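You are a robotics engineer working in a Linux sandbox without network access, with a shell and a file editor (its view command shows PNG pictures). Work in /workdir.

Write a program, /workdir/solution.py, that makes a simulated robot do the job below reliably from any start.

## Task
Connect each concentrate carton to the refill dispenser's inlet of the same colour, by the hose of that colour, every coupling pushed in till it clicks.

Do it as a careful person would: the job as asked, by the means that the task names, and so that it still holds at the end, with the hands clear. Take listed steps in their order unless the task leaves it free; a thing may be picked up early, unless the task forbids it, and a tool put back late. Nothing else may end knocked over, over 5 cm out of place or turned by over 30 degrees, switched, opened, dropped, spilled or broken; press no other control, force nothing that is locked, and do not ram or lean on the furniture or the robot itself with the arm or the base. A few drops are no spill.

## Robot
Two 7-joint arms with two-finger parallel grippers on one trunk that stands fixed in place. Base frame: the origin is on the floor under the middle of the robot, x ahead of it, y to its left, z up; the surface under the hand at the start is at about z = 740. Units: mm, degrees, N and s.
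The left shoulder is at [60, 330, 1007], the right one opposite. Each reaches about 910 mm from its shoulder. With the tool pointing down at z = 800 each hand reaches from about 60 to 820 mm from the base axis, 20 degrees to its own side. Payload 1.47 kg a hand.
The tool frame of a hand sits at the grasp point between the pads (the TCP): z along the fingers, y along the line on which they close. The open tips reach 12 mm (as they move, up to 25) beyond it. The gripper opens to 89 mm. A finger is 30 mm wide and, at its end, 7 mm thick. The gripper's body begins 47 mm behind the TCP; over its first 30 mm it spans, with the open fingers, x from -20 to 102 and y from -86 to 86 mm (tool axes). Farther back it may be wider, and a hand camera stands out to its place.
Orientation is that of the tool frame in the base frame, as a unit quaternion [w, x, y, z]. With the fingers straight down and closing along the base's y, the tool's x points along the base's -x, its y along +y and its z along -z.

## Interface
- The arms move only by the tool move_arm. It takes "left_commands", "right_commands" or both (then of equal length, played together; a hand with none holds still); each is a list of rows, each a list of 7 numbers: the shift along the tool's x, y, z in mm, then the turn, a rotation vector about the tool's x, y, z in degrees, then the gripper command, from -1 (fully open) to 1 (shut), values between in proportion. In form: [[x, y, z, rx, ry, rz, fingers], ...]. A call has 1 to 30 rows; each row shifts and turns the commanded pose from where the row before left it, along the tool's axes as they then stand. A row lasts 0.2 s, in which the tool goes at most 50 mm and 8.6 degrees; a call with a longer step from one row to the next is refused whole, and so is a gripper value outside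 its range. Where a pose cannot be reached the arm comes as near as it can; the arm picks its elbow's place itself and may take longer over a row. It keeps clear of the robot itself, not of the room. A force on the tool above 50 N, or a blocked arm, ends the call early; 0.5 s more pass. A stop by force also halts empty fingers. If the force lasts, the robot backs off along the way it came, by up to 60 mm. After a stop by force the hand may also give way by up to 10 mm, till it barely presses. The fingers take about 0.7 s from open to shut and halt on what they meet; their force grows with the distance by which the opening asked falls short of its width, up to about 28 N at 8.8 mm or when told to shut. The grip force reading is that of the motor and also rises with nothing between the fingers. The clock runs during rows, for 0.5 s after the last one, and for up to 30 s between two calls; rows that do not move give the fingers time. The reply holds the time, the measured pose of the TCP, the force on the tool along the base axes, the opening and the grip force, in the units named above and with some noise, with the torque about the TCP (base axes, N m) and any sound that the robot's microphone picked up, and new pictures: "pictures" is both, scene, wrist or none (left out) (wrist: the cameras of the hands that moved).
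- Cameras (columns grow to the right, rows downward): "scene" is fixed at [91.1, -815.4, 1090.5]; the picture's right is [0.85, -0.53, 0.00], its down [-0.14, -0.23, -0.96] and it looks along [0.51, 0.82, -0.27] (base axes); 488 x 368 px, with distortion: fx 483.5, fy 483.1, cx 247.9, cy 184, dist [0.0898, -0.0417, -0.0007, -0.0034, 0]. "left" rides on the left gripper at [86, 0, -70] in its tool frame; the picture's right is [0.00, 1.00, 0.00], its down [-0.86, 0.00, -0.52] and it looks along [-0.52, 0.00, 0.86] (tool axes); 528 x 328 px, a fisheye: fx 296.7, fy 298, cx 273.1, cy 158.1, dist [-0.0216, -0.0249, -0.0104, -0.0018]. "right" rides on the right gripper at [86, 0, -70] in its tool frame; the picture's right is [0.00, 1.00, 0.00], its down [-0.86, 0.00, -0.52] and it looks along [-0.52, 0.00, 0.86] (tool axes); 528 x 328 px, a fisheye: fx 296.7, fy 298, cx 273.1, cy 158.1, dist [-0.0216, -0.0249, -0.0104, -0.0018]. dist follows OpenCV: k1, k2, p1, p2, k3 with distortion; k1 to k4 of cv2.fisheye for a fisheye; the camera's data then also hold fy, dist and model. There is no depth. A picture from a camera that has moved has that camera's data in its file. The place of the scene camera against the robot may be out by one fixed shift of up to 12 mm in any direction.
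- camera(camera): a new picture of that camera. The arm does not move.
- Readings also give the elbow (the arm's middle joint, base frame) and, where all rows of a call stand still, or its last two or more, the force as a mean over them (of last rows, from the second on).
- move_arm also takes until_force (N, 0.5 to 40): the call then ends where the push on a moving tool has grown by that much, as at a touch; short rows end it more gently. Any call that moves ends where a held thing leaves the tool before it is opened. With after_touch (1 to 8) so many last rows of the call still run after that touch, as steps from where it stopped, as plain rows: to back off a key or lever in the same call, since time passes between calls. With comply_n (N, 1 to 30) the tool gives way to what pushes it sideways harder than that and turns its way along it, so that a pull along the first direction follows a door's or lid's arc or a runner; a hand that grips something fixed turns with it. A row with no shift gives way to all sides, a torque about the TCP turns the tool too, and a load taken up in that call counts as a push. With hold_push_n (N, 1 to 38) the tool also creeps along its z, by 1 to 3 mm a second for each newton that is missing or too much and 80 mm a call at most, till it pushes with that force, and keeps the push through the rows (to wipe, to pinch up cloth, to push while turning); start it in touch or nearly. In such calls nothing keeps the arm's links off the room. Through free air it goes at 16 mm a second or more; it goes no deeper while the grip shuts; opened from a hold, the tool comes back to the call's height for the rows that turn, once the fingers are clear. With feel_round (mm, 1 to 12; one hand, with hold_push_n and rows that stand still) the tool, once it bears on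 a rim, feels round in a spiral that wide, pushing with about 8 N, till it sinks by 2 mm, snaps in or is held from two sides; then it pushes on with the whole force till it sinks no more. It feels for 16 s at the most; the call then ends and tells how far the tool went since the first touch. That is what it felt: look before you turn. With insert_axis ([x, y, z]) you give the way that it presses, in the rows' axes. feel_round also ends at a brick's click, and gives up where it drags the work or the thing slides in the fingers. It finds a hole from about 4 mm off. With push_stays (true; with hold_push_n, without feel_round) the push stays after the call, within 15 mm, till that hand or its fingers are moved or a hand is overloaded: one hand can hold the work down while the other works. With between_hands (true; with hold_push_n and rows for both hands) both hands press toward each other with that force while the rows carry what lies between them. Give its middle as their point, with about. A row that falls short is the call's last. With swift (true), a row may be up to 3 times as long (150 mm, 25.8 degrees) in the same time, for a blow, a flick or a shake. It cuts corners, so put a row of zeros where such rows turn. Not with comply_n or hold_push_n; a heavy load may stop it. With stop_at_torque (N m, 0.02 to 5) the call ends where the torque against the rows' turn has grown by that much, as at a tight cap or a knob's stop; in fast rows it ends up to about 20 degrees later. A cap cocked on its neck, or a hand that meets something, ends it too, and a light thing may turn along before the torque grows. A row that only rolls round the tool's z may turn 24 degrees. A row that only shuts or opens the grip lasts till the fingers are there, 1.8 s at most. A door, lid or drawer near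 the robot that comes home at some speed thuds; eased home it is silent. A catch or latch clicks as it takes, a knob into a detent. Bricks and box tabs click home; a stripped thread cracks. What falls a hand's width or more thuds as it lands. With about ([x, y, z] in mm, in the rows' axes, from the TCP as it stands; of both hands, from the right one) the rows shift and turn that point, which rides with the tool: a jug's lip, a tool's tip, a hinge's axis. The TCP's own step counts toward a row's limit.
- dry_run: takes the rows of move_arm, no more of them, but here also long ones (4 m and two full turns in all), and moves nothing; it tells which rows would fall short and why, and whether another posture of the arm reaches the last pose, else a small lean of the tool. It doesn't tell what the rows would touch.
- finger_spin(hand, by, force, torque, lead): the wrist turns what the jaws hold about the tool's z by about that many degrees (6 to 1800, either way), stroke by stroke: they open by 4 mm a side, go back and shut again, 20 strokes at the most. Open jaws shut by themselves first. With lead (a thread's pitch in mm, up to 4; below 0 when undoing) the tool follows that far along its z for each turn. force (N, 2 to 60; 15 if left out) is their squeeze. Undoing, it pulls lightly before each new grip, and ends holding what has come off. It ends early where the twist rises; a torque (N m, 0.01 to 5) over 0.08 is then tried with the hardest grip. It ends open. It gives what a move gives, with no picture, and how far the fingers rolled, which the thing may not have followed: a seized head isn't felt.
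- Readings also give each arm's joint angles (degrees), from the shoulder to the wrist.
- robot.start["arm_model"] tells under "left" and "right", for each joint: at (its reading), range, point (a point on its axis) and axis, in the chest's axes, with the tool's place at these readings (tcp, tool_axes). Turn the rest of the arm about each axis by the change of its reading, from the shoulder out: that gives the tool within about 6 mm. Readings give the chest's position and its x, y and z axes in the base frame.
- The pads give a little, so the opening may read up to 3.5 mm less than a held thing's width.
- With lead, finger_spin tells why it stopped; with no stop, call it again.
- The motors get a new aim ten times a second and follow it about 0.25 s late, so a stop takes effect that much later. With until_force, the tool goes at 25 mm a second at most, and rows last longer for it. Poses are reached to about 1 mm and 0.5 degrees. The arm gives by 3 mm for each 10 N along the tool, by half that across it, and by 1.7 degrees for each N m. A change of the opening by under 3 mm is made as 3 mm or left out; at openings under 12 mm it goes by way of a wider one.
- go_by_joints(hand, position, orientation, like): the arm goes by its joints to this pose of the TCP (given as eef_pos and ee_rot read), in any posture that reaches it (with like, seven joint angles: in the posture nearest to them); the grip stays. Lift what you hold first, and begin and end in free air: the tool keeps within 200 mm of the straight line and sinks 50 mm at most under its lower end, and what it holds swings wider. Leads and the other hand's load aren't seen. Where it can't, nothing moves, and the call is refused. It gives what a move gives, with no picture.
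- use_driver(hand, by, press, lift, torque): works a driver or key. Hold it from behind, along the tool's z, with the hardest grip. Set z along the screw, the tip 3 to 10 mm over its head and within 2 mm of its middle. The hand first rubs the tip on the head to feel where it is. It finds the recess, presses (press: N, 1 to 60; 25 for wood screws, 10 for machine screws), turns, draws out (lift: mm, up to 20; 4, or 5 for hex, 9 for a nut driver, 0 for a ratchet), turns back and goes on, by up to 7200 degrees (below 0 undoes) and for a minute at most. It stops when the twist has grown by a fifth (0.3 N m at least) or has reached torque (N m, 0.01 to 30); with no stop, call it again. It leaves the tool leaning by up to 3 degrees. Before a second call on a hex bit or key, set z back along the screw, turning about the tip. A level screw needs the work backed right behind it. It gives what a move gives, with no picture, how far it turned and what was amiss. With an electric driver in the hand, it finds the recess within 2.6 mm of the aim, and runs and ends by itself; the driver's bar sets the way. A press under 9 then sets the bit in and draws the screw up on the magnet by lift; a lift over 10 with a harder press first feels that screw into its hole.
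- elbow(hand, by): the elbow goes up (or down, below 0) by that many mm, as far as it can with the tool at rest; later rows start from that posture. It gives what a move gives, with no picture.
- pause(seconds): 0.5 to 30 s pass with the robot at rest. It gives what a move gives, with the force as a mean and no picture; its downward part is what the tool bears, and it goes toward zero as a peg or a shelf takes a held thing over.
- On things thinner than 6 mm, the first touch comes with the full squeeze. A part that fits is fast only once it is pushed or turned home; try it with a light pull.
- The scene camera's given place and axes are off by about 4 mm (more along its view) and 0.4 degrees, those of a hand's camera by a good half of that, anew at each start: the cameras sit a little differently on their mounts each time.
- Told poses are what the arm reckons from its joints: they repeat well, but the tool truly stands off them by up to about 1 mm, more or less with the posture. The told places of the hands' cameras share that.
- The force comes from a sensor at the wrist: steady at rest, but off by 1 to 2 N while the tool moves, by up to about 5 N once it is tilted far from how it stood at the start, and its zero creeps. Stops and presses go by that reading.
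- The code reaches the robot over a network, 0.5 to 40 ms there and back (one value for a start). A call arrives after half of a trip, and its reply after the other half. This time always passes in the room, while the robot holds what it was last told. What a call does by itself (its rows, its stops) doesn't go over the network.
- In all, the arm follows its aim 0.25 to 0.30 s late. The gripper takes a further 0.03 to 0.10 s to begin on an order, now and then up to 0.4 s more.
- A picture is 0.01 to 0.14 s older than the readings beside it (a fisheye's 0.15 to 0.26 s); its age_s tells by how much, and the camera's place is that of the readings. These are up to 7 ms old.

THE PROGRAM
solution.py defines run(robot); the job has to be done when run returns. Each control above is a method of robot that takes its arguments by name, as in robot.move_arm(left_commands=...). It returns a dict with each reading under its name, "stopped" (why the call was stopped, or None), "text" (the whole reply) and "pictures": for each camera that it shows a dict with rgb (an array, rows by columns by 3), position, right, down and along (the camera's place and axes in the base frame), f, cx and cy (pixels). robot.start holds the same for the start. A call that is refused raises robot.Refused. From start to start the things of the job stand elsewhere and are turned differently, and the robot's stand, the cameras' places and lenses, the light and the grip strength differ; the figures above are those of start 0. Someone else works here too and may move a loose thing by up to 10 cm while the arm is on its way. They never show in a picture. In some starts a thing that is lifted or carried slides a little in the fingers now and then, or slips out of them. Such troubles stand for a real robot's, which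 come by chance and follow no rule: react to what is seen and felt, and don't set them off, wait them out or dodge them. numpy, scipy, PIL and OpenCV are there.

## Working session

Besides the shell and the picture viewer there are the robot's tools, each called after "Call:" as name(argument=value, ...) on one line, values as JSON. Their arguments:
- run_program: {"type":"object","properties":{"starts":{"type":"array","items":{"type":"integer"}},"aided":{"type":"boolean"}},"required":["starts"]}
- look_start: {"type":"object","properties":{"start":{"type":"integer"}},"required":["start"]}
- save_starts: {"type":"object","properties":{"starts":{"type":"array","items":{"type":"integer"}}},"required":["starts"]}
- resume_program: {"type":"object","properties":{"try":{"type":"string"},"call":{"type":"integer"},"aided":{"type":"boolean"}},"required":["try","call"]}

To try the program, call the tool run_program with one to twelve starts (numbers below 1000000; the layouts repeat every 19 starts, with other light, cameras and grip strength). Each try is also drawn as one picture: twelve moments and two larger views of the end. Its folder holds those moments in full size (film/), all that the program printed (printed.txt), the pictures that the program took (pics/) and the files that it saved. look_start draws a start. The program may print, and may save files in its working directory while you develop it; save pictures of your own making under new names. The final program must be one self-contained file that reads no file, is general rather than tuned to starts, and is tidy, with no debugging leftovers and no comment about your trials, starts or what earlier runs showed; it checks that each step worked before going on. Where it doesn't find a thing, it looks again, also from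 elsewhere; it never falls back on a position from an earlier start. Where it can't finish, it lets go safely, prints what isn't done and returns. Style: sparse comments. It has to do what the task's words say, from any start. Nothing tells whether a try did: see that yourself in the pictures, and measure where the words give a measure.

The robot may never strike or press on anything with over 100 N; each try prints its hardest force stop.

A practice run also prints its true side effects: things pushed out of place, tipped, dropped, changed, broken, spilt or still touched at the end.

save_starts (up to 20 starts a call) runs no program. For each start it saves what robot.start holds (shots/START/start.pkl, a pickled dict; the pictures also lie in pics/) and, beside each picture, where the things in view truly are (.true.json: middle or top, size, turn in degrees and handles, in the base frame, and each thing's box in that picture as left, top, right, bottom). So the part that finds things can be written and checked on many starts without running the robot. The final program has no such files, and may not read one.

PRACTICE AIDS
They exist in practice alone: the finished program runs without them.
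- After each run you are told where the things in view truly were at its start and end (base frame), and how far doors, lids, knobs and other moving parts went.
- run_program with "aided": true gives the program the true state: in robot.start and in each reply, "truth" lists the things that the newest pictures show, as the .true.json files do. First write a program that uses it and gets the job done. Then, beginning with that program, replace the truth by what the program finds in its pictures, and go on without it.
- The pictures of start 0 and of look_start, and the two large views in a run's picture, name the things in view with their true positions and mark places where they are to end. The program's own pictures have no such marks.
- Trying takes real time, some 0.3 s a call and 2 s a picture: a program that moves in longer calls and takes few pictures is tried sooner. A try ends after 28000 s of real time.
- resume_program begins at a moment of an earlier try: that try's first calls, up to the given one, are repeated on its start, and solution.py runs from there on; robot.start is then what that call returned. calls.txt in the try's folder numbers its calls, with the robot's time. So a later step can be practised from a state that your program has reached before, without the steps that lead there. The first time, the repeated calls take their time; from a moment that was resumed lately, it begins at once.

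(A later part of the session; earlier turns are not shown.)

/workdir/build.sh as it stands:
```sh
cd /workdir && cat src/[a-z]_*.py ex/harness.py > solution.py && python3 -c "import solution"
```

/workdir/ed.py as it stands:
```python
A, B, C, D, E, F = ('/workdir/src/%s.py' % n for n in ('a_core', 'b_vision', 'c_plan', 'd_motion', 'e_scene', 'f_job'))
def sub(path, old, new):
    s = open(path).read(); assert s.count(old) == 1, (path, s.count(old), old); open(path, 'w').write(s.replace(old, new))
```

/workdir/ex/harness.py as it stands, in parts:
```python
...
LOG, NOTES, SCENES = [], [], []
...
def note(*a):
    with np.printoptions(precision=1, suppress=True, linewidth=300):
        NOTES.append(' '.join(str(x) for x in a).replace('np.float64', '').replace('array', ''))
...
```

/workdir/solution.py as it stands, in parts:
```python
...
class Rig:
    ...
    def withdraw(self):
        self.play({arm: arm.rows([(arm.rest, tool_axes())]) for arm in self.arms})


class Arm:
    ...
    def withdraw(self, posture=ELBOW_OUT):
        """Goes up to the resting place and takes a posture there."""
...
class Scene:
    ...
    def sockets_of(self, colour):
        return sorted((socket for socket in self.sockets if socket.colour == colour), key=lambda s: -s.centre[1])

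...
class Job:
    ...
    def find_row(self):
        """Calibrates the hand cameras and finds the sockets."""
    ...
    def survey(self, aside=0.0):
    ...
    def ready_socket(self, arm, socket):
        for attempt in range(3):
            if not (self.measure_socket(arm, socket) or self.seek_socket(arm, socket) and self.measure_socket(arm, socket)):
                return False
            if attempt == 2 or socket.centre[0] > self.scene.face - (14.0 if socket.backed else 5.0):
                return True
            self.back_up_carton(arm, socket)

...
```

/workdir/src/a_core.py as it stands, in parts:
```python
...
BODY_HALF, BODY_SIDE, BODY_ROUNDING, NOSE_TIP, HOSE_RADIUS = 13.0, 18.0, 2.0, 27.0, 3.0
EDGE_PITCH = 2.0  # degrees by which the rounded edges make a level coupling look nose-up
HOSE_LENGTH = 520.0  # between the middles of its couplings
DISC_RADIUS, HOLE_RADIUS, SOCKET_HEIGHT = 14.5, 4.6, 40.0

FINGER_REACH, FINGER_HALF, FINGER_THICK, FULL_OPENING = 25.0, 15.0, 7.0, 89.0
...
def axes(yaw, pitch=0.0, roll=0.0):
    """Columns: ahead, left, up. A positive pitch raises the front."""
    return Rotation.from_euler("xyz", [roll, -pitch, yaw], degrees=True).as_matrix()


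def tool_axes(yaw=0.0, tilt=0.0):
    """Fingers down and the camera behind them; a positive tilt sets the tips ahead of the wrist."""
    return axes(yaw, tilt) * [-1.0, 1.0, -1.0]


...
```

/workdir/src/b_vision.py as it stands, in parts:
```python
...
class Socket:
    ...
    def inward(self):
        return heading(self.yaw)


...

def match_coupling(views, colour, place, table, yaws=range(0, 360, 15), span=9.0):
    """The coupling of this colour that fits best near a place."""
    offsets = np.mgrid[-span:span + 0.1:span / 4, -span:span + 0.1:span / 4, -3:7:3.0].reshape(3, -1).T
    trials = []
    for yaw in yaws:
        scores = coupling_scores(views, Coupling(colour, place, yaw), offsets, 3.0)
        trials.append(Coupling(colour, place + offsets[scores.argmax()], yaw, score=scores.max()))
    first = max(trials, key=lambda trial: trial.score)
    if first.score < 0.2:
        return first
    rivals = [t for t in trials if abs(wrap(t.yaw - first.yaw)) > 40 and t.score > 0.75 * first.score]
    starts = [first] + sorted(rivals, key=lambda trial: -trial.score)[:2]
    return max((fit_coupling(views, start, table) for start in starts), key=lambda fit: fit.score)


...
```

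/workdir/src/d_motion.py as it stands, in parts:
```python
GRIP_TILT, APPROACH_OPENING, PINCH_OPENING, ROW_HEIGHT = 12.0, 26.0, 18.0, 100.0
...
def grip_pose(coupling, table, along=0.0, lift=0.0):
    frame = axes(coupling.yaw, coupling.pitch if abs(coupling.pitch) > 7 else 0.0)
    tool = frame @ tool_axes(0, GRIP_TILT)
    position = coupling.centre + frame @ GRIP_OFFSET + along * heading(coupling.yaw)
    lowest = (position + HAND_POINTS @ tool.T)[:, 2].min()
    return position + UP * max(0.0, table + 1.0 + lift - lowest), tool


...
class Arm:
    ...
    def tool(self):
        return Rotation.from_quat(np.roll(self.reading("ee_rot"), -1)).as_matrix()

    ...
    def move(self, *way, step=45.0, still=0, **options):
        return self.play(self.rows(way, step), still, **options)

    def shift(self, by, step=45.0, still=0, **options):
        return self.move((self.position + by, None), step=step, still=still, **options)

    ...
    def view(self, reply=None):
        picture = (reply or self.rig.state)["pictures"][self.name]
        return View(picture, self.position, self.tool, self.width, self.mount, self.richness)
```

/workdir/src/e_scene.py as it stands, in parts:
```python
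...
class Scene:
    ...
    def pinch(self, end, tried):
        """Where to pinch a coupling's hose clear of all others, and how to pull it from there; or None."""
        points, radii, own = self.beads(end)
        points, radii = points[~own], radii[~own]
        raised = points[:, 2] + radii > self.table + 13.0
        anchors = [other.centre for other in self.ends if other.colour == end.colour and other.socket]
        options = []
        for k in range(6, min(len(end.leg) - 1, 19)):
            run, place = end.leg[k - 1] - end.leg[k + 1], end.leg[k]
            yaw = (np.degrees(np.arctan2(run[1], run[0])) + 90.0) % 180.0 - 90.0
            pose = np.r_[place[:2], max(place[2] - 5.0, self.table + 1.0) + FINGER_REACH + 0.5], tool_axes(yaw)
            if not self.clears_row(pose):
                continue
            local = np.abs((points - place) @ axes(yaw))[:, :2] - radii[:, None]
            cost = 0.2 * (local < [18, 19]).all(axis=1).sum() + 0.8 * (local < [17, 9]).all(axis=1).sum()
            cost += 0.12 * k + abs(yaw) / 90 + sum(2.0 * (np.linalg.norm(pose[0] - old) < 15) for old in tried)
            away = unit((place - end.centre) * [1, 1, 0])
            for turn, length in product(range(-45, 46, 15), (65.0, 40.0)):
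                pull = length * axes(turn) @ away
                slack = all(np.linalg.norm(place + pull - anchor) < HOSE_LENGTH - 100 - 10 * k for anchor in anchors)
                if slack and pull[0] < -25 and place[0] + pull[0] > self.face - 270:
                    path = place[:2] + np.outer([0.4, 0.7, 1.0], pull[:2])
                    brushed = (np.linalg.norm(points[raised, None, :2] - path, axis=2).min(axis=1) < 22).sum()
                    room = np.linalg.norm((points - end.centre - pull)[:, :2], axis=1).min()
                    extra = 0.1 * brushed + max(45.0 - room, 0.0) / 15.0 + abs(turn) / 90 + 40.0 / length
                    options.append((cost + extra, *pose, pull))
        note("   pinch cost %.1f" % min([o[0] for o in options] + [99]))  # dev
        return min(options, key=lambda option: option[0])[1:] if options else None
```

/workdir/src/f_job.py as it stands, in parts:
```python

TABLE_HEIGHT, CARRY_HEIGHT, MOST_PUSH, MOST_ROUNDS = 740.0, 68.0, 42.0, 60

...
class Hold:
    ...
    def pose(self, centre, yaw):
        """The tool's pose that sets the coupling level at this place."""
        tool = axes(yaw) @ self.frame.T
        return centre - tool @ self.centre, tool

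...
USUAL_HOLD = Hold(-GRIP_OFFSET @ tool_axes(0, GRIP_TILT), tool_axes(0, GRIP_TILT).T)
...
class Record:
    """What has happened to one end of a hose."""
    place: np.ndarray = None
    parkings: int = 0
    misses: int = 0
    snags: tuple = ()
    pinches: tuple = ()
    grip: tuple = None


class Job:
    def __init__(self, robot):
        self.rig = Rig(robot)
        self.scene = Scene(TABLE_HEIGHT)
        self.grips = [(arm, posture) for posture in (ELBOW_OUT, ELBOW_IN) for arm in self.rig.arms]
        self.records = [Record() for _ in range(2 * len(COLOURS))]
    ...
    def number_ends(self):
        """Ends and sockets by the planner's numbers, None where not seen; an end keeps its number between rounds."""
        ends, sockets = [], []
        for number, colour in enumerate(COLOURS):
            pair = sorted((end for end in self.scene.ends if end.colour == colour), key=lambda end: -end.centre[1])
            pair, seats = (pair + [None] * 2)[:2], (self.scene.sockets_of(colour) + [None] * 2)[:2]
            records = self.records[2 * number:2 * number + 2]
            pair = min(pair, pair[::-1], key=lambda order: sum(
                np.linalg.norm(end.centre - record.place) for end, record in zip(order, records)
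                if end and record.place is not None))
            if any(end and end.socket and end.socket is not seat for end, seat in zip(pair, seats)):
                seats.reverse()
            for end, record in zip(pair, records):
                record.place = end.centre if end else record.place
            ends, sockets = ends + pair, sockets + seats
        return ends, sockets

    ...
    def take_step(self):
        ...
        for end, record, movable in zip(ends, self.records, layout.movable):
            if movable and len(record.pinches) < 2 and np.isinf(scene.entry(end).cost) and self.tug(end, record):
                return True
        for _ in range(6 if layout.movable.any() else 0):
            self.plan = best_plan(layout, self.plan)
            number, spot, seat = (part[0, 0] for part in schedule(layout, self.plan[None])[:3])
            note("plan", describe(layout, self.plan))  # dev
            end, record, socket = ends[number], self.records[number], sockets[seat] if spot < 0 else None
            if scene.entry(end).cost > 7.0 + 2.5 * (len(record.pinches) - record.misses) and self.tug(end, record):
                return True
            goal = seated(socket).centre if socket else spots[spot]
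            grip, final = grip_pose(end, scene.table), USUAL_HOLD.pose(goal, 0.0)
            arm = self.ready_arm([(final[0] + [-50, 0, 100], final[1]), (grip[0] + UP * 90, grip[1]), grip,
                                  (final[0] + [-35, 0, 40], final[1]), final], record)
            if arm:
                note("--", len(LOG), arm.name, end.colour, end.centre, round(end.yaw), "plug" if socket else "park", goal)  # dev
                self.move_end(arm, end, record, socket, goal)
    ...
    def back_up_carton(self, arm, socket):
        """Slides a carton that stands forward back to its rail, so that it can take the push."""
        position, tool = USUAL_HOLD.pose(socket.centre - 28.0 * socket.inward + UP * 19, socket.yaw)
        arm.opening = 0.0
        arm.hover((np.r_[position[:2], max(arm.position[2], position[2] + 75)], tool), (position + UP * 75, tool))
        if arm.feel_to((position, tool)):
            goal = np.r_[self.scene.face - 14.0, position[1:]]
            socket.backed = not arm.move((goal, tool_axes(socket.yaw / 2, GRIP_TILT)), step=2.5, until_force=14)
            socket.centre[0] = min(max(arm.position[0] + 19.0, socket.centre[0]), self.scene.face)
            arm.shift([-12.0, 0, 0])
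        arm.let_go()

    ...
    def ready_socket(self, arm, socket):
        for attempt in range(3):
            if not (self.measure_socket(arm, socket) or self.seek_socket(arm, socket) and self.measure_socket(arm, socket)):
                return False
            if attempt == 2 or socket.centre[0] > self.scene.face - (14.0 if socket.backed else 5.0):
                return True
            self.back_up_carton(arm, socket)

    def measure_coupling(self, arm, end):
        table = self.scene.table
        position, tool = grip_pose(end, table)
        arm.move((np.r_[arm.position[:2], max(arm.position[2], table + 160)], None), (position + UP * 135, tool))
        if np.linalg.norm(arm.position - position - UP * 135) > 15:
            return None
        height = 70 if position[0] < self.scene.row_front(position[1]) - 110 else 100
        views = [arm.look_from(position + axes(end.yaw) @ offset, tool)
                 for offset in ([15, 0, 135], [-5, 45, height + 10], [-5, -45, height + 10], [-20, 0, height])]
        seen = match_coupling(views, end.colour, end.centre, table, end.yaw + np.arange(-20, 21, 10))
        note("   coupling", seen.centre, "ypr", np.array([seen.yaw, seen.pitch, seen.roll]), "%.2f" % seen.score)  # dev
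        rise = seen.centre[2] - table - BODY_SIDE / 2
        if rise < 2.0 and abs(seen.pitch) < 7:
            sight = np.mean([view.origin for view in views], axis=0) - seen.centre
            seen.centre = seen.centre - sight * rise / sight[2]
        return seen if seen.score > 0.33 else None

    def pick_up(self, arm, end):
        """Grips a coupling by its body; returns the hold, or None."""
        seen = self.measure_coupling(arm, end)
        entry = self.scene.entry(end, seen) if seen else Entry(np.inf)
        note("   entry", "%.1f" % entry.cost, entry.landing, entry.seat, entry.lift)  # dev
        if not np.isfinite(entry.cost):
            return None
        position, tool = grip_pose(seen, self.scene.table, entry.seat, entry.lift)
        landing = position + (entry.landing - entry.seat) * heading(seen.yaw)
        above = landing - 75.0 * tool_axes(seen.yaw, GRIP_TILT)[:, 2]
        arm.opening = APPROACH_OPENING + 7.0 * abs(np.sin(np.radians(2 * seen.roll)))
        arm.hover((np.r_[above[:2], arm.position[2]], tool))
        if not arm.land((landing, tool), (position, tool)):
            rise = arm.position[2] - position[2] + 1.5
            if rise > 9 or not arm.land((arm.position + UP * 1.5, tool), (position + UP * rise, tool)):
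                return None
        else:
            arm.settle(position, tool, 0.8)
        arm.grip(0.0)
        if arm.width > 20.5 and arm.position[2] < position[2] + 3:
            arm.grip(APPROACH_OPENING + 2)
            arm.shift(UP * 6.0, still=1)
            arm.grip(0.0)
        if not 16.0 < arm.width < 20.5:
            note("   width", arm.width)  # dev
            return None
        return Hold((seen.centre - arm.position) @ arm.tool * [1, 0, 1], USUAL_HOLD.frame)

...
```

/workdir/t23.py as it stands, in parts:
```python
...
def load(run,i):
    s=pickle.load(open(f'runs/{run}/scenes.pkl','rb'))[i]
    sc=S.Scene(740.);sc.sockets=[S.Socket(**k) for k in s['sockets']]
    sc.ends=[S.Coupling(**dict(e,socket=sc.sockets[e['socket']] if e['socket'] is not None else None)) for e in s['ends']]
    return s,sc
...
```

```bash
cd /workdir && python3 - <<'E'
from ed import *
sub(B,'''def match_coupling(''','''def lay_on_table(coupling, views, table):
    """Blur makes a coupling look higher and more nose-up than it is; a low one lies flat or on its front edge."""
    rise = coupling.centre[2] - table - BODY_SIDE / 2
    dip = 1.5 + 0.8 * (rise - coupling.pitch)
    dip *= dip > 2.7
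    hover = rise - BODY_HALF * np.sin(np.radians(dip))
    if hover < 3.2 and coupling.pitch < 9:
        sight = np.mean([view.origin for view in views], axis=0) - coupling.centre
        coupling.centre, coupling.pitch = coupling.centre - sight * hover / sight[2], -dip
    else:
        coupling.pitch -= EDGE_PITCH


def match_coupling(''')
sub(F,'''        rise = seen.centre[2] - table - BODY_SIDE / 2
        if rise < 2.0 and abs(seen.pitch) < 7:
            sight = np.mean([view.origin for view in views], axis=0) - seen.centre
            seen.centre = seen.centre - sight * rise / sight[2]
''','''        lay_on_table(seen, views, table)
''')
sub(D,'''abs(coupling.pitch) > 7 else''','''abs(coupling.pitch) > 9 else''')
sub(F,'''* [1, 0, 1], USUAL_HOLD.frame)''','''* [1, 0, 1], tool.T @ axes(seen.yaw, seen.pitch))''')
sub(A,'''DISC_RADIUS, HOLE_RADIUS, SOCKET_HEIGHT = 14.5, 4.6, 40.0''','''DISC_RADIUS, HOLE_RADIUS, SOCKET_HEIGHT, CARTON_DEPTH = 14.5, 4.6, 40.0, 165.0''')
sub(F,'''        """Slides a carton that stands forward back to its rail, so that it can take the push."""
''','''        """Slides a carton back to its rail, and there swings it square about its rear, so that it can take the push."""
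        at_rail = socket.centre[0] > self.scene.face - 16
''')
sub(F,'''            arm.shift([-12.0, 0, 0])
''','''            if at_rail and socket.backed and abs(socket.yaw) > MOST_SKEW:
                swing = np.array([0.0, CARTON_DEPTH * socket.inward[1], 0.0])
                arm.move((arm.position + swing, tool_axes(0, GRIP_TILT)), step=2.5, hold_push_n=6, insert_axis=arm.tool[0].tolist())
                note("   swung", swing, arm.position, arm.load)  # dev
                socket.centre, socket.yaw = socket.centre + swing, 0.0
            arm.shift([-12.0, 0, 0])
''')
sub(F,'''        for attempt in range(3):
            if not (self.measure_socket''','''        for attempt in range(4):
            if not (self.measure_socket''')
sub(F,'''            if attempt == 2 or socket.centre[0] > self.scene.face - (14.0 if socket.backed else 5.0):
''','''            at_rail = socket.centre[0] > self.scene.face - (14.0 if socket.backed else 5.0)
            if attempt == 3 or at_rail and abs(socket.yaw) <= MOST_SKEW:
''')
sub(F,'''TABLE_HEIGHT, CARRY_HEIGHT, MOST_PUSH, MOST_ROUNDS = 740.0, 68.0, 42.0, 60''','''TABLE_HEIGHT, CARRY_HEIGHT, MOST_SKEW, MOST_PUSH, MOST_ROUNDS = 740.0, 68.0, 5.5, 42.0, 60''')
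sub(E,'''            cost = 0.2 * (local < [18, 19]).all(axis=1).sum() + 0.8 * (local < [17, 9]).all(axis=1).sum()
''','''            reach = PINCH_OPENING / 2 + np.where(tops > pose[0][2] - FINGER_REACH + 10, 17.0, 10.0)
            cost = 0.07 * radii @ ((local[:, 0] < 18) & (local[:, 1] < reach)) + 0.8 * (local < [17, 9]).all(axis=1).sum()
''')
sub(E,'''        raised = points[:, 2] + radii > self.table + 13.0
''','''        tops = points[:, 2] + radii
        raised = tops > self.table + 13.0
''')
sub(F,'''7.0 + 2.5 * (len(record.pinches)''','''7.0 + 3.5 * (len(record.pinches)''')
sub(F,'''                record.place = end.centre if end else record.place
''','''                if end:
                    record.note_place(end.centre)
''')
sub(F,'''    grip: tuple = None

''','''    grip: tuple = None

    def note_place(self, place):
        if self.place is not None and np.linalg.norm(place - self.place) > 25:
            self.misses, self.pinches = 0, ()
        self.place = place

''')
E
sh build.sh; cat > t31.py <<'E'
from t23 import *
for a in sys.argv[1:]:
    run,i,col=a.split(':');s,sc=load(run,int(i))
    e=max((e for e in sc.ends if e.colour==col and not e.socket),key=lambda e:e.centre[0]);p=sc.pinch(e,());print(a,S.NOTES[-1],p and (p[0].round(),p[2].round()))
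E
python3 t31.py 020_start79:7:pink 020_start77:3:yellow 020_start77:26:yellow 019_start14:12:blue 019_start4:12:yellow; grep -n "" runs/020_start77/calls.txt | sed -n '520,524p'
```

```text
020_start79:7:pink    pinch cost 6.1 (array([479., 115., 766.]), array([-62.,  19.,   0.]))
020_start77:3:yellow    pinch cost 5.6 (array([ 438., -209.,  766.]), array([-65.,   8.,   0.]))
020_start77:26:yellow    pinch cost 5.7 (array([ 471., -179.,  766.]), array([-65.,  -8.,   0.]))
019_start14:12:blue    pinch cost 15.5 (array([438.,  59., 766.]), array([-49., -43.,   0.]))
019_start4:12:yellow    pinch cost 22.4 (array([ 464., -108.,  776.]), array([-58., -30.,   0.]))
520:520 1067.2 s move_arm
521:521 1072.0 s dry_run
522:522 1073.6 s move_arm
523:523 1075.6 s move_arm
524:524 1077.6 s move_arm
```

```bash
cd /workdir && cat >> solution.py <<'E'

def _run(robot):
    job = Job(robot)
    job.find_row()
    job.survey()
    socket = job.scene.sockets_of("yellow")[1]
    arm = job.rig.arms[0]
    print(job.ready_socket(arm, socket), socket)
    arm.withdraw()
    job.survey()
E
```

```text
(no output)
```

Call:
run_program(starts=[77,1], aided=true)

```text
start 77: the program ran to its end; ended at 93 s after 38 calls; force stops 0; side effects: none; picture: runs/021_start77/film.png
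truly, at the start (base frame, mm): purple hose middle [363.0, 212.0, 744.0]; purple hose coupling middle [504.0, 219.0, 749.0], turned -103.0 degrees; purple hose coupling middle [485.0, 142.0, 749.0], turned -104.0 degrees; blue hose middle [313.0, 250.0, 746.0]; blue hose coupling middle [392.0, 370.0, 749.0], turned -47.0 degrees; blue hose coupling middle [421.0, 325.0, 750.0], turned -38.0 degrees; pink hose middle [342.0, 3.0, 746.0]; pink hose coupling middle [457.0, 94.0, 749.0], turned -67.0 degrees; pink hose coupling middle [475.0, 18.0, 749.0], turned -63.0 degrees; green hose middle [315.0, -149.0, 744.0]; green hose coupling middle [389.0, -257.0, 749.0], turned -123.0 degrees; green hose coupling middle [454.0, -208.0, 749.0], turned -126.0 degrees; yellow hose middle [306.0, -102.0, 748.0]; yellow hose coupling middle [435.0, -82.0, 750.0], turned -66.0 degrees; yellow hose coupling middle [436.0, -52.0, 750.0], turned -82.0 degrees; hand wash carton middle [632.0, 155.0, 790.0], turned -90.0 degrees
truly, at the end (base frame, mm): purple hose middle [363.0, 212.0, 744.0]; purple hose coupling middle [504.0, 219.0, 749.0], turned -103.0 degrees; purple hose coupling middle [485.0, 142.0, 749.0], turned -104.0 degrees; blue hose middle [313.0, 250.0, 746.0]; blue hose coupling middle [392.0, 370.0, 749.0], turned -47.0 degrees; blue hose coupling middle [421.0, 325.0, 750.0], turned -38.0 degrees; pink hose middle [342.0, 3.0, 746.0]; pink hose coupling middle [457.0, 94.0, 749.0], turned -67.0 degrees; pink hose coupling middle [475.0, 18.0, 749.0], turned -63.0 degrees; green hose middle [315.0, -149.0, 744.0]; green hose coupling middle [389.0, -257.0, 749.0], turned -123.0 degrees; green hose coupling middle [454.0, -208.0, 749.0], turned -126.0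 degrees; yellow hose middle [306.0, -102.0, 748.0]; yellow hose coupling middle [435.0, -82.0, 750.0], turned -66.0 degrees; yellow hose coupling middle [436.0, -52.0, 750.0], turned -82.0 degrees; bleach carton middle [629.0, 342.0, 790.0], turned -87.0 degrees
True Socket(colour='yellow', centre=array([ 547.28549313, -288.28498523,  779.24140797]), yaw=np.float64(-4.201626459553845), score=np.float32(0.9912516), backed=True, shoves=0, filled=False, clicked=False)

start 1: the program ran to its end; ended at 96 s after 38 calls; force stops 0; side effects: none; picture: runs/021_start1/film.png
truly, at the start (base frame, mm): purple hose middle [363.0, 212.0, 744.0]; purple hose coupling middle [504.0, 219.0, 749.0], turned -103.0 degrees; purple hose coupling middle [485.0, 142.0, 749.0], turned -104.0 degrees; blue hose middle [313.0, 250.0, 746.0]; blue hose coupling middle [392.0, 370.0, 749.0], turned -47.0 degrees; blue hose coupling middle [421.0, 326.0, 750.0], turned -38.0 degrees; pink hose middle [342.0, 3.0, 746.0]; pink hose coupling middle [457.0, 94.0, 749.0], turned -67.0 degrees; pink hose coupling middle [475.0, 19.0, 749.0], turned -63.0 degrees; green hose middle [315.0, -149.0, 744.0]; green hose coupling middle [389.0, -256.0, 749.0], turned -123.0 degrees; green hose coupling middle [454.0, -208.0, 749.0], turned -126.0 degrees; yellow hose middle [306.0, -102.0, 748.0]; yellow hose coupling middle [435.0, -82.0, 750.0], turned -66.0 degrees; yellow hose coupling middle [436.0, -52.0, 750.0], turned -82.0 degrees; whitener carton middle [633.0, -165.0, 790.0], turned -90.0 degrees
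truly, at the end (base frame, mm): purple hose middle [363.0, 212.0, 744.0]; purple hose coupling middle [504.0, 219.0, 749.0], turned -103.0 degrees; purple hose coupling middle [485.0, 142.0, 749.0], turned -104.0 degrees; blue hose middle [313.0, 250.0, 746.0]; blue hose coupling middle [392.0, 370.0, 749.0], turned -47.0 degrees; blue hose coupling middle [421.0, 326.0, 750.0], turned -38.0 degrees; pink hose middle [342.0, 3.0, 746.0]; pink hose coupling middle [457.0, 94.0, 749.0], turned -67.0 degrees; pink hose coupling middle [475.0, 19.0, 749.0], turned -63.0 degrees; green hose middle [315.0, -149.0, 744.0]; green hose coupling middle [389.0, -256.0, 749.0], turned -123.0 degrees; green hose coupling middle [454.0, -208.0, 749.0], turned -126.0 degrees; yellow hose middle [306.0, -102.0, 748.0]; yellow hose coupling middle [435.0, -82.0, 750.0], turned -66.0 degrees; yellow hose coupling middle [436.0, -52.0, 750.0], turned -82.0 degrees; bleach carton middle [629.0, 342.0, 790.0], turned -87.0 degrees
True Socket(colour='yellow', centre=array([ 546.57846005, -286.12904728,  779.75202387]), yaw=np.float64(-5.070246110297982), score=np.float32(0.9983185), backed=True, shoves=0, filled=False, clicked=False)
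```

```bash
cd /workdir && sh build.sh; grep -hE "socket |stop|swung" runs/021_start*/notes.txt | cut -c1-150; python3 - <<'E'
import pickle,numpy as np
for run in ('021_start77','021_start1'):
    L=pickle.load(open(f'/workdir/runs/{run}/log.pkl','rb'));last={}
    for i,(n,kw,r) in enumerate(L):
        for t in r.get('truth') or []:
            if 'carton' in t['name'] and t['centre'][1]<-200 and last.get(t['name'])!=(t['centre'],t['yaw']): last[t['name']]=(t['centre'],t['yaw']);print(run,i,t['name'],t['centre'],t['yaw'])
        if 'hold_push_n' in kw: print(L[i-1][2]['right_eef_pos'],r['right_eef_pos'],r['right_ft_force'],r['text'][-300:])
E
```

```text
   socket yellow [ 536. -257.  780.] (([ 537.3, -257.9,  779.4]), (-14.6), 1.0)
   stop 23 ('right', ([ 528.6, -247. ,  818.4]), ([-3.6,  0.2,  0.8])) stopped in row 15 (right hand): the force on the tool changed by as mu
   swung [  0.  -41.5   0. ] [ 527.9 -288.4  818.5] [-4.4  0.9  1.6]
   socket yellow [ 547.6 -299.4  779.4] (([ 546.6, -286.1,  779.8]), (-5.1), 1.0)
   socket yellow [ 536. -257.  780.] (([ 537.7, -258.6,  778.8]), (-13.9), 1.0)
   stop 23 ('right', ([ 528.6, -247.5,  819. ]), ([-1.9,  0.1,  0.3])) stopped in row 15 (right hand): the force on the tool changed by as mu
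   swung [  0.  -39.5   0. ] [ 528.  -288.2  819. ] [-5.8  1.1  1.6]
   socket yellow [ 547.6 -298.2  778.8] (([ 547.3, -288.3,  779.2]), (-4.2), 1.0)
021_start77 3 dish liquid carton [618.0, -279.0, 790.0] -104.0
021_start77 22 dish liquid carton [626.0, -280.0, 790.0] -105.0
021_start77 23 dish liquid carton [630.0, -295.0, 790.0] -95.0
[528.6, -247.5, 819.0] [528.0, -288.2, 819.0] [-5.7, 0.9, 1.8] : 0.0
right_grasp_force: 22.5
right_joint angles: [23.2, 8.4, -17.4, 139.2, 3.6, 20.6, -176.4]
right_elbow: [151.1, -308.0, 1289.9]
right joints allow a turn about the tool's z of: [360.0, 0.0]
chest position: [-0.3, 0.0, 1007.0]
chest axes: [[1.0, 0.0, 0.0002], [0.0, 1.0, 0.0], [-0.0002, 0.0, 1.0]]
021_start1 1 dish liquid carton [618.0, -279.0, 790.0] -104.0
021_start1 22 dish liquid carton [626.0, -280.0, 790.0] -105.0
021_start1 23 dish liquid carton [630.0, -294.0, 790.0] -95.0
[528.6, -247.0, 818.4] [527.9, -288.4, 818.5] [-4.8, 1.2, 1.7] sp_force: 22.4
right_joint angles: [105.6, -48.0, -97.6, 132.7, -71.1, 50.5, -126.7]
right_elbow: [170.0, -530.0, 1198.0]
right joints allow a turn about the tool's z of: [340.0, -50.0]
chest position: [-0.3, -0.0, 1006.8]
chest axes: [[1.0, 0.0, 0.0001], [0.0, 1.0, -0.0001], [-0.0001, 0.0001, 1.0]]
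```

```bash
cd /workdir && python3 - <<'E'
from ed import *
sub(F,'''[0.0, CARTON_DEPTH * socket.inward[1], 0.0]''','''[0.0, 1.2 * CARTON_DEPTH * socket.inward[1], 0.0]''')
sub(F,'''socket.centre + swing, 0.0''','''socket.centre + 0.75 * swing, 0.0''')
E
sh build.sh; python3 -c "import solution"
```

```text
(no output)
```

Call:
run_program(starts=[96,83,80,90,92])

```text
start 96: the program ran to its end; ended at 1963 s after 1004 calls; force stops 1, the hardest at 50 N; side effects: none; picture: runs/022_start96/film.png
truly, at the start (base frame, mm): purple hose middle [363.0, 212.0, 744.0]; purple hose coupling middle [504.0, 219.0, 749.0], turned -103.0 degrees; purple hose coupling middle [485.0, 142.0, 749.0], turned -104.0 degrees; blue hose middle [313.0, 250.0, 746.0]; blue hose coupling middle [392.0, 370.0, 749.0], turned -47.0 degrees; blue hose coupling middle [421.0, 326.0, 750.0], turned -38.0 degrees; pink hose middle [342.0, 3.0, 746.0]; pink hose coupling middle [457.0, 94.0, 749.0], turned -67.0 degrees; pink hose coupling middle [475.0, 19.0, 749.0], turned -63.0 degrees; green hose middle [315.0, -149.0, 744.0]; green hose coupling middle [389.0, -256.0, 749.0], turned -123.0 degrees; green hose coupling middle [454.0, -208.0, 749.0], turned -126.0 degrees; yellow hose middle [306.0, -102.0, 748.0]; yellow hose coupling middle [435.0, -82.0, 750.0], turned -66.0 degrees; yellow hose coupling middle [436.0, -52.0, 750.0], turned -82.0 degrees; whitener carton middle [633.0, -165.0, 790.0], turned -90.0 degrees
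truly, at the end (base frame, mm): purple hose middle [422.0, 184.0, 762.0]; purple hose coupling middle [537.0, 338.0, 780.0], turned -86.0 degrees; purple hose coupling middle [538.0, 36.0, 780.0], turned -92.0 degrees; blue hose middle [421.0, 103.0, 765.0]; blue hose coupling middle [539.0, 245.0, 780.0], turned -90.0 degrees; blue hose coupling middle [539.0, -45.0, 780.0], turned -90.0 degrees; pink hose middle [407.0, 96.0, 756.0]; pink hose coupling middle [539.0, 153.0, 780.0], turned -88.0 degrees; pink hose coupling middle [538.0, 75.0, 780.0], turned -89.0 degrees; green hose middle [407.0, -88.0, 758.0]; green hose coupling middle [539.0, -165.0, 780.0], turned -90.0 degrees; green hose coupling middle [539.0, -5.0, 780.0], turned -89.0 degrees; yellow hose middle [411.0, -193.0, 760.0]; yellow hose coupling middle [539.0, -301.0, 780.0], turned -91.0 degrees; yellow hose coupling middle [539.0, -85.0, 780.0], turned -89.0 degrees; bleach carton middle [632.0, 343.0, 790.0], turned -87.0 degrees

start 83: the program ran to its end; ended at 1526 s after 760 calls; force stops 0; side effects: none; picture: runs/022_start83/film.png
truly, at the start (base frame, mm): purple hose middle [479.0, 92.0, 746.0]; purple hose coupling middle [612.0, 125.0, 749.0], turned -91.0 degrees; purple hose coupling middle [615.0, 69.0, 749.0], turned -84.0 degrees; blue hose middle [505.0, 268.0, 744.0]; blue hose coupling middle [635.0, 324.0, 749.0], turned -83.0 degrees; blue hose coupling middle [644.0, 245.0, 749.0], turned -83.0 degrees; pink hose middle [488.0, 66.0, 746.0]; pink hose coupling middle [634.0, 88.0, 749.0], turned -93.0 degrees; pink hose coupling middle [611.0, 30.0, 749.0], turned -87.0 degrees; green hose middle [473.0, -215.0, 744.0]; green hose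 coupling middle [582.0, -305.0, 749.0], turned -113.0 degrees; green hose coupling middle [614.0, -231.0, 749.0], turned -113.0 degrees; yellow hose middle [503.0, -43.0, 744.0]; yellow hose coupling middle [608.0, -137.0, 749.0], turned -118.0 degrees; yellow hose coupling middle [639.0, -72.0, 749.0], turned -116.0 degrees; whitener carton middle [782.0, -165.0, 790.0], turned -90.0 degrees
truly, at the end (base frame, mm): purple hose middle [573.0, 186.0, 766.0]; purple hose coupling middle [689.0, 335.0, 780.0], turned -89.0 degrees; purple hose coupling middle [689.0, 35.0, 780.0], turned -91.0 degrees; blue hose middle [570.0, 102.0, 764.0]; blue hose coupling middle [688.0, 244.0, 780.0], turned -88.0 degrees; blue hose coupling middle [689.0, -44.0, 780.0], turned -92.0 degrees; pink hose middle [556.0, 104.0, 758.0]; pink hose coupling middle [688.0, 155.0, 780.0], turned -90.0 degrees; pink hose coupling middle [689.0, 75.0, 780.0], turned -90.0 degrees; green hose middle [557.0, -84.0, 758.0]; green hose coupling middle [689.0, -165.0, 780.0], turned -90.0 degrees; green hose coupling middle [689.0, -5.0, 780.0], turned -89.0 degrees; yellow hose middle [557.0, -169.0, 760.0]; yellow hose coupling middle [689.0, -255.0, 780.0], turned -90.0 degrees; yellow hose coupling middle [688.0, -85.0, 780.0], turned -89.0 degrees

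start 80: the program ran to its end; ended at 1659 s after 865 calls; force stops 0; side effects: none; picture: runs/022_start80/film.png
truly, at the start (base frame, mm): purple hose middle [460.0, -19.0, 745.0]; purple hose coupling middle [545.0, 95.0, 749.0], turned -51.0 degrees; purple hose coupling middle [585.0, 37.0, 749.0], turned -50.0 degrees; blue hose middle [414.0, 295.0, 744.0]; blue hose coupling middle [550.0, 258.0, 749.0], turned -122.0 degrees; blue hose coupling middle [508.0, 190.0, 749.0], turned -122.0 degrees; pink hose middle [438.0, -92.0, 745.0]; pink hose coupling middle [557.0, -132.0, 750.0], turned -123.0 degrees; pink hose coupling middle [569.0, -101.0, 749.0], turned -82.0 degrees; green hose middle [409.0, -280.0, 745.0]; green hose coupling middle [517.0, -382.0, 749.0], turned -120.0 degrees; green hose coupling middle [539.0, -306.0, 749.0], turned -124.0 degrees; yellow hose middle [406.0, -251.0, 751.0]; yellow hose coupling middle [541.0, -265.0, 750.0], turned 79.0 degrees; yellow hose coupling middle [529.0, -224.0, 749.0], turned 112.0 degrees
truly, at the end (base frame, mm): purple hose middle [522.0, 85.0, 762.0]; purple hose coupling middle [639.0, 234.0, 780.0], turned -88.0 degrees; purple hose coupling middle [639.0, -62.0, 780.0], turned -92.0 degrees; blue hose middle [528.0, 11.0, 777.0]; blue hose coupling middle [639.0, -142.0, 780.0], turned -92.0 degrees; blue hose coupling middle [639.0, 145.0, 780.0], turned 63.0 degrees; pink hose middle [516.0, 27.0, 761.0]; pink hose coupling middle [639.0, -22.0, 780.0], turned -91.0 degrees; pink hose coupling middle [639.0, 56.0, 780.0], turned -90.0 degrees; green hose middle [535.0, -211.0, 767.0]; green hose coupling middle [639.0, -103.0, 780.0], turned -88.0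 degrees; green hose coupling middle [638.0, -264.0, 780.0], turned -92.0 degrees; yellow hose middle [527.0, -260.0, 767.0]; yellow hose coupling middle [639.0, -355.0, 779.0], turned 89.0 degrees; yellow hose coupling middle [639.0, -183.0, 779.0], turned 90.0 degrees; sweeper wheel middle [640.0, 582.0, 770.0], turned -90.0 degrees

start 90: the program ran to its end; ended at 1467 s after 762 calls; force stops 0; side effects: none; picture: runs/022_start90/film.png
truly, at the start (base frame, mm): purple hose middle [442.0, 1.0, 749.0]; purple hose coupling middle [512.0, 125.0, 749.0], turned -43.0 degrees; purple hose coupling middle [540.0, 86.0, 749.0], turned -32.0 degrees; blue hose middle [347.0, 211.0, 743.0]; blue hose coupling middle [479.0, 261.0, 749.0], turned -86.0 degrees; blue hose coupling middle [485.0, 181.0, 749.0], turned -86.0 degrees; pink hose middle [416.0, -29.0, 744.0]; pink hose coupling middle [556.0, -49.0, 749.0], turned -114.0 degrees; pink hose coupling middle [525.0, -112.0, 749.0], turned -111.0 degrees; green hose middle [453.0, -267.0, 748.0]; green hose coupling middle [503.0, -396.0, 749.0], turned -139.0 degrees; green hose coupling middle [590.0, -335.0, 749.0], turned -129.0 degrees; yellow hose middle [448.0, -240.0, 745.0]; yellow hose coupling middle [595.0, -254.0, 750.0], turned -82.0 degrees; yellow hose coupling middle [567.0, -184.0, 749.0], turned -85.0 degrees
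truly, at the end (base frame, mm): purple hose middle [522.0, 86.0, 765.0]; purple hose coupling middle [639.0, 235.0, 780.0], turned -88.0 degrees; purple hose coupling middle [639.0, -64.0, 780.0], turned -92.0 degrees; blue hose middle [521.0, 0.0, 762.0]; blue hose coupling middle [639.0, 146.0, 779.0], turned -90.0 degrees; blue hose coupling middle [639.0, -144.0, 780.0], turned -91.0 degrees; pink hose middle [506.0, 12.0, 757.0]; pink hose coupling middle [639.0, 55.0, 780.0], turned -90.0 degrees; pink hose coupling middle [639.0, -25.0, 780.0], turned -90.0 degrees; green hose middle [506.0, -186.0, 762.0]; green hose coupling middle [639.0, -265.0, 780.0], turned -90.0 degrees; green hose coupling middle [638.0, -105.0, 780.0], turned -89.0 degrees; yellow hose middle [508.0, -265.0, 760.0]; yellow hose coupling middle [640.0, -355.0, 780.0], turned -90.0 degrees; yellow hose coupling middle [639.0, -185.0, 780.0], turned -90.0 degrees; sweeper wheel middle [640.0, 582.0, 770.0], turned -90.0 degrees

start 92: the program ran to its end; ended at 1639 s after 878 calls; force stops 0; side effects: none; picture: runs/022_start92/film.png
truly, at the start (base frame, mm): purple hose middle [411.0, 56.0, 744.0]; purple hose coupling middle [541.0, 111.0, 749.0], turned -83.0 degrees; purple hose coupling middle [550.0, 32.0, 749.0], turned -83.0 degrees; blue hose middle [395.0, 234.0, 744.0]; blue hose coupling middle [531.0, 270.0, 749.0], turned -92.0 degrees; blue hose coupling middle [529.0, 190.0, 749.0], turned -92.0 degrees; pink hose middle [409.0, -74.0, 744.0]; pink hose coupling middle [540.0, -20.0, 749.0], turned -84.0 degrees; pink hose coupling middle [548.0, -100.0, 749.0], turned -84.0 degrees; green hose middle [451.0, -328.0, 744.0];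 green hose coupling middle [584.0, -378.0, 749.0], turned -94.0 degrees; green hose coupling middle [590.0, -298.0, 749.0], turned -94.0 degrees; yellow hose middle [462.0, -185.0, 744.0]; yellow hose coupling middle [597.0, -228.0, 749.0], turned -91.0 degrees; yellow hose coupling middle [599.0, -148.0, 749.0], turned -91.0 degrees
truly, at the end (base frame, mm): purple hose middle [522.0, 88.0, 764.0]; purple hose coupling middle [638.0, 239.0, 780.0], turned -87.0 degrees; purple hose coupling middle [639.0, -63.0, 780.0], turned -92.0 degrees; blue hose middle [521.0, 3.0, 769.0]; blue hose coupling middle [639.0, 150.0, 780.0], turned -90.0 degrees; blue hose coupling middle [638.0, -144.0, 780.0], turned -92.0 degrees; pink hose middle [506.0, 7.0, 758.0]; pink hose coupling middle [639.0, 56.0, 780.0], turned -90.0 degrees; pink hose coupling middle [639.0, -24.0, 780.0], turned -90.0 degrees; green hose middle [506.0, -183.0, 760.0]; green hose coupling middle [638.0, -264.0, 780.0], turned -91.0 degrees; green hose coupling middle [639.0, -104.0, 780.0], turned -90.0 degrees; yellow hose middle [507.0, -268.0, 759.0]; yellow hose coupling middle [640.0, -355.0, 780.0], turned -90.0 degrees; yellow hose coupling middle [637.0, -184.0, 780.0], turned -90.0 degrees; sweeper wheel middle [640.0, 582.0, 770.0], turned -90.0 degrees
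```

```bash
cd /workdir; for s in 96 83 80 90 92; do echo "== $s $(grep -c snap runs/022_start$s/notes.txt)"; python3 br.py 022_start$s | grep -E "<[^c]|\{|tug|\?" | cut -c1-460; cat runs/022_start$s/printed.txt; done; python3 t28.py 022 | head -8
```

```text
== 96 10
#2 97 <pinch cost 2> tug 98 right yellow [507 -274 749] [476 -248 768] [-64 11 0 ] <pinch 5>
#6 260 261 right yellow [475 -93 750] -9 plug [524 -260 780] {socket yellow [536. -260. 780.] (([537.1, -258.6, 779.3]), (-14.3), 1.0)} {socket yellow [547.4 -258.6 779.3] (([544.9, -258.7, 779.6]), (-14.9), 1.0)} {socket yellow [547.6 -258.7 779.6] (([545.3, -258.5, 779.4]), (-15.5), 1.0)} {socket yellow [547.5 -258.5 779.4] (([545.9, -258.5, 778.6]), (-14.6), 1.0)} <no click: push 11 touch 1 depth 0 [-15 2 7]> <felt [8 -9 2] None> <LIMIT@349 z802 F-32,1,
#7 369 370 right yellow [515 -226 749] -27 plug [534 -255 778] {socket yellow [545.9 -258.5 778.6] (([545. , -267.5, 779.5]), (-14.5), 1.0)} <touch@377 z818 F0,0,1> <swung [0 -49 0 ] [531 -307 819] [-5 -0 2 ]> snap 28 3.7 14.3
#13 600 601 left purple [460 301 749] 6 plug [533 337 780] {socket purple [545. 337. 780.] (([546.1, 337.1, 779.5]), (3.1), 1.0)} snap 24 4.0 16.0
#14 654 <pinch cost 21> tug 655 left yellow [470 44 754] [443 15 775] [-65 -2 0 ] <pinch 5>
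#15 673 674 left purple [481 147 749] -25 plug [539 34 780] e6.6 -50.0 -5.0 5.0 {in hand [-4.5 0. 4.9] 4.75 -1.0} <touch@701 z798 F-1,0,0> <probe back -8 [-0 0 -0 ]> snap 30 3.9 17.7
#19 877 878 left blue [519 157 749] -15 plug [536 -44 780] {coupling [520.1 157.1 748.2] ypr [-15.2 0.4 -3.1] 0.64} e5.1 -70.0 0.0 0.0 <touch@890 z769 F-3,0,0> <touch@891 z769 F-4,0,0> <FAILED pick> <touch@892 z773 F-5,0,0> <hooked [-4 -0 -1]>
#20 904 906 right blue [519 156 748] -14 plug [537 -45 779] e2.7 -50.0 0.0 0.0 <touch@918 z767 F-1,0,0> <touch@919 z767 F-2,1,0> <FAILED pick> <touch@920 z778 F-2,1,-1> <hooked [-4 0 -2]>
#21 932 <pinch cost 2> tug 933 left blue [519 156 749] [441 174 766] [-57 29 0 ] <pinch 5>
== 83 10
#6 260 261 right green [587 -253 750] -55 plug [686 -164 780] e1.1 -20.0 0.0 5.0 snap 30 3.7 15.0 <reach@316 z989 F0,0,0> <reach@320 z989 F0,0,0> <reach@324 z993 F0,0,0>
#7 324 326 right yellow [621 -300 749] -43 plug [683 -254 780] snap 19 5.3 14.8 <reach@377 z990 F0,0,0> <reach@381 z990 F0,1,0> <reach@385 z992 F0,0,0>
#8 385 <reach@386 z997 F0,0,0> 388 left purple [601 68 750] -55 park [603 213 749 ] e4.1 15.0 0.0 0.0 <touch@396 z783 F0,0,1> <FAILED pick>
#9 406 <pinch cost 3> tug 408 left purple [601 69 749] [552 132 768 ] [-25 59 0 ] <pinch 5>
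#13 574 <pinch cost 2> tug 576 left purple [673 178 752] [637 193 778] [-60 -24 0 ] <pinch 5>
== 80 10
#1 73 74 left purple [542 92 751] 37 park [552 186 749 ] <touch@92 z780 F0,0,2>
#4 183 185 right yellow [524 -226 752] 20 plug [635 -188 780] e0.2 0.0 0.0 0.0 <touch@197 z774 F0,0,0> snap 32 2.7 15.5
#6 276 <pinch cost 20> tug 277 right green [619 -301 750] [567 -254 766] [-64 -3 0 ] <touch@280 z773 F0,0,2> <pinch 3>
#7 295 296 right yellow [560 -292 752] -58 park [553 -385 749 ] e0.9 10.0 0.0 5.0 <touch@311 z786 F0,0,1>
#10 427 <pinch cost 3> tug 429 left pink [629 19 777] [535 76 783 ] [-38 -9 0 ] <pinch 4>
#11 447 448 right pink [593 6 767] -29 plug [635 -26 780] <reach@455 z905 F0,0,0> {coupling [592.4 7.7 765.2] ypr [-28.9 -5.4 -6.9] 1.00} {in hand [-0.6 0. 0.1] -1.75 -1.0} snap 24 3.3 13.6
#12 507 508 right blue [595 157 750] 4 plug [635 -146 780] <reach@513 z904 F0,0,0> einf 0.0 0.0 0.0 <FAILED pick>
#13 522 523 left blue [594 157 751] 4 plug [637 -145 779] <reach@528 z892 F0,0,0> einf 0.0 0.0 0.0 <FAILED pick>
#14 537 538 right blue [595 157 751] 4 plug [638 -145 780] <reach@543 z905 F0,0,0> einf 0.0 0.0 0.0 <FAILED pick>
#16 605 606 left blue [501 74 757] 80 plug [638 142 780] {coupling [504. 74.7 752.2] ypr [78. -14.3 -12.8] 0.78} e1.0 10.0 0.0 0.0 <no click: push 38 touch 3 depth 19 [-38 0 1]> <regrip 18> snap 37 4.3 9.5
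#17 702 703 right green [544 -336 750] -53 plug [635 -107 780] e4.5 45.0 0.0 5.0 {in hand [1.2 -0. 4.3] -2.0 4.0} <touch@734 z806 F0,-1,0> <probe back 1 [-1 -0 -0]> <no click: push 41 touch 3 depth 18 [-43 0 1]> <regrip 18> snap 17 4.2 5.2
#18 801 802 right yellow [458 -272 753] -98 plug [635 -356 780] {coupling [457.1 -268.9 754. ] ypr [-100.4 -7.1 -5. ] 0.97} snap 37 6.5 18.6
== 90 10
#1 69 <pinch cost 3> tug 70 left purple [591 167 753] [577 130 778] [-31 -25 0 ] <pinch 5>
#3 147 148 right blue [482 181 749] 5 plug [638 -146 780] <reach@153 z904 F0,0,0> einf 0.0 0.0 0.0 <FAILED pick>
#10 444 445 right yellow [619 -188 750 ] -1 plug [638 -185 780] <no click: push 11 touch -1 depth -1 [-16 -2 4]> <felt [2 -0 -7] None> <no click: push 13 touch 2 depth 2 [-16 -3 6]> <felt [3 -1 -7] None> <no click: push 10 touch 2 depth 2 [-16 -4 7]> <FAILED plug> <touch@510 z778 F0,0,2>
#15 706 707 left blue [490 131 749] 57 plug [638 145 780] e5.3 0.0 0.0 0.0 <touch@719 z772 F-1,0,1> snap 30 3.9 15.2
== 92 10
#11 475 476 left purple [566 147 749] 37 plug [626 241 780] {socket purple [638. 241. 780.] (([636.7, 239.5, 781.6]), (2.9), 1.0)} <touch@483 z821 F-1,0,0> snap 18 4.6 13.7
#13 569 570 right blue [575 110 754] 2 plug [641 -146 780] <reach@575 z909 F0,0,0> einf 0.0 0.0 0.0 <FAILED pick>
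#15 643 644 left blue [548 128 755] 52 plug [638 145 780] <no click: push 12 touch 1 depth 2 [-14 -0 2]> <felt [5 -2 -7] None> <no click: push 31 touch 5 depth 19 [-32 1 -0]> <regrip 18> <no click: push 18 touch 17 depth 20 [-18 -1 1]> <regrip 18> <no click: push 0 touch 0 depth 20 [-0 -0 -0]> <regrip 0>
46
d
  -2.0..-1.2 n=1 touch 3.9 miss 0.00 push 38.0
  -1.2..-0.6 n=1 touch 3.2 miss 0.00 push 27.0
  -0.6..0.0 n=9 touch 4.3 miss 0.00 push 21.9
  0.0..0.6 n=15 touch 3.8 miss 0.00 push 25.1
  0.6..1.2 n=12 touch 4.0 miss 0.08 push 25.4
  1.2..5.0 n=8 touch 4.1 miss 0.12 push 20.4
```

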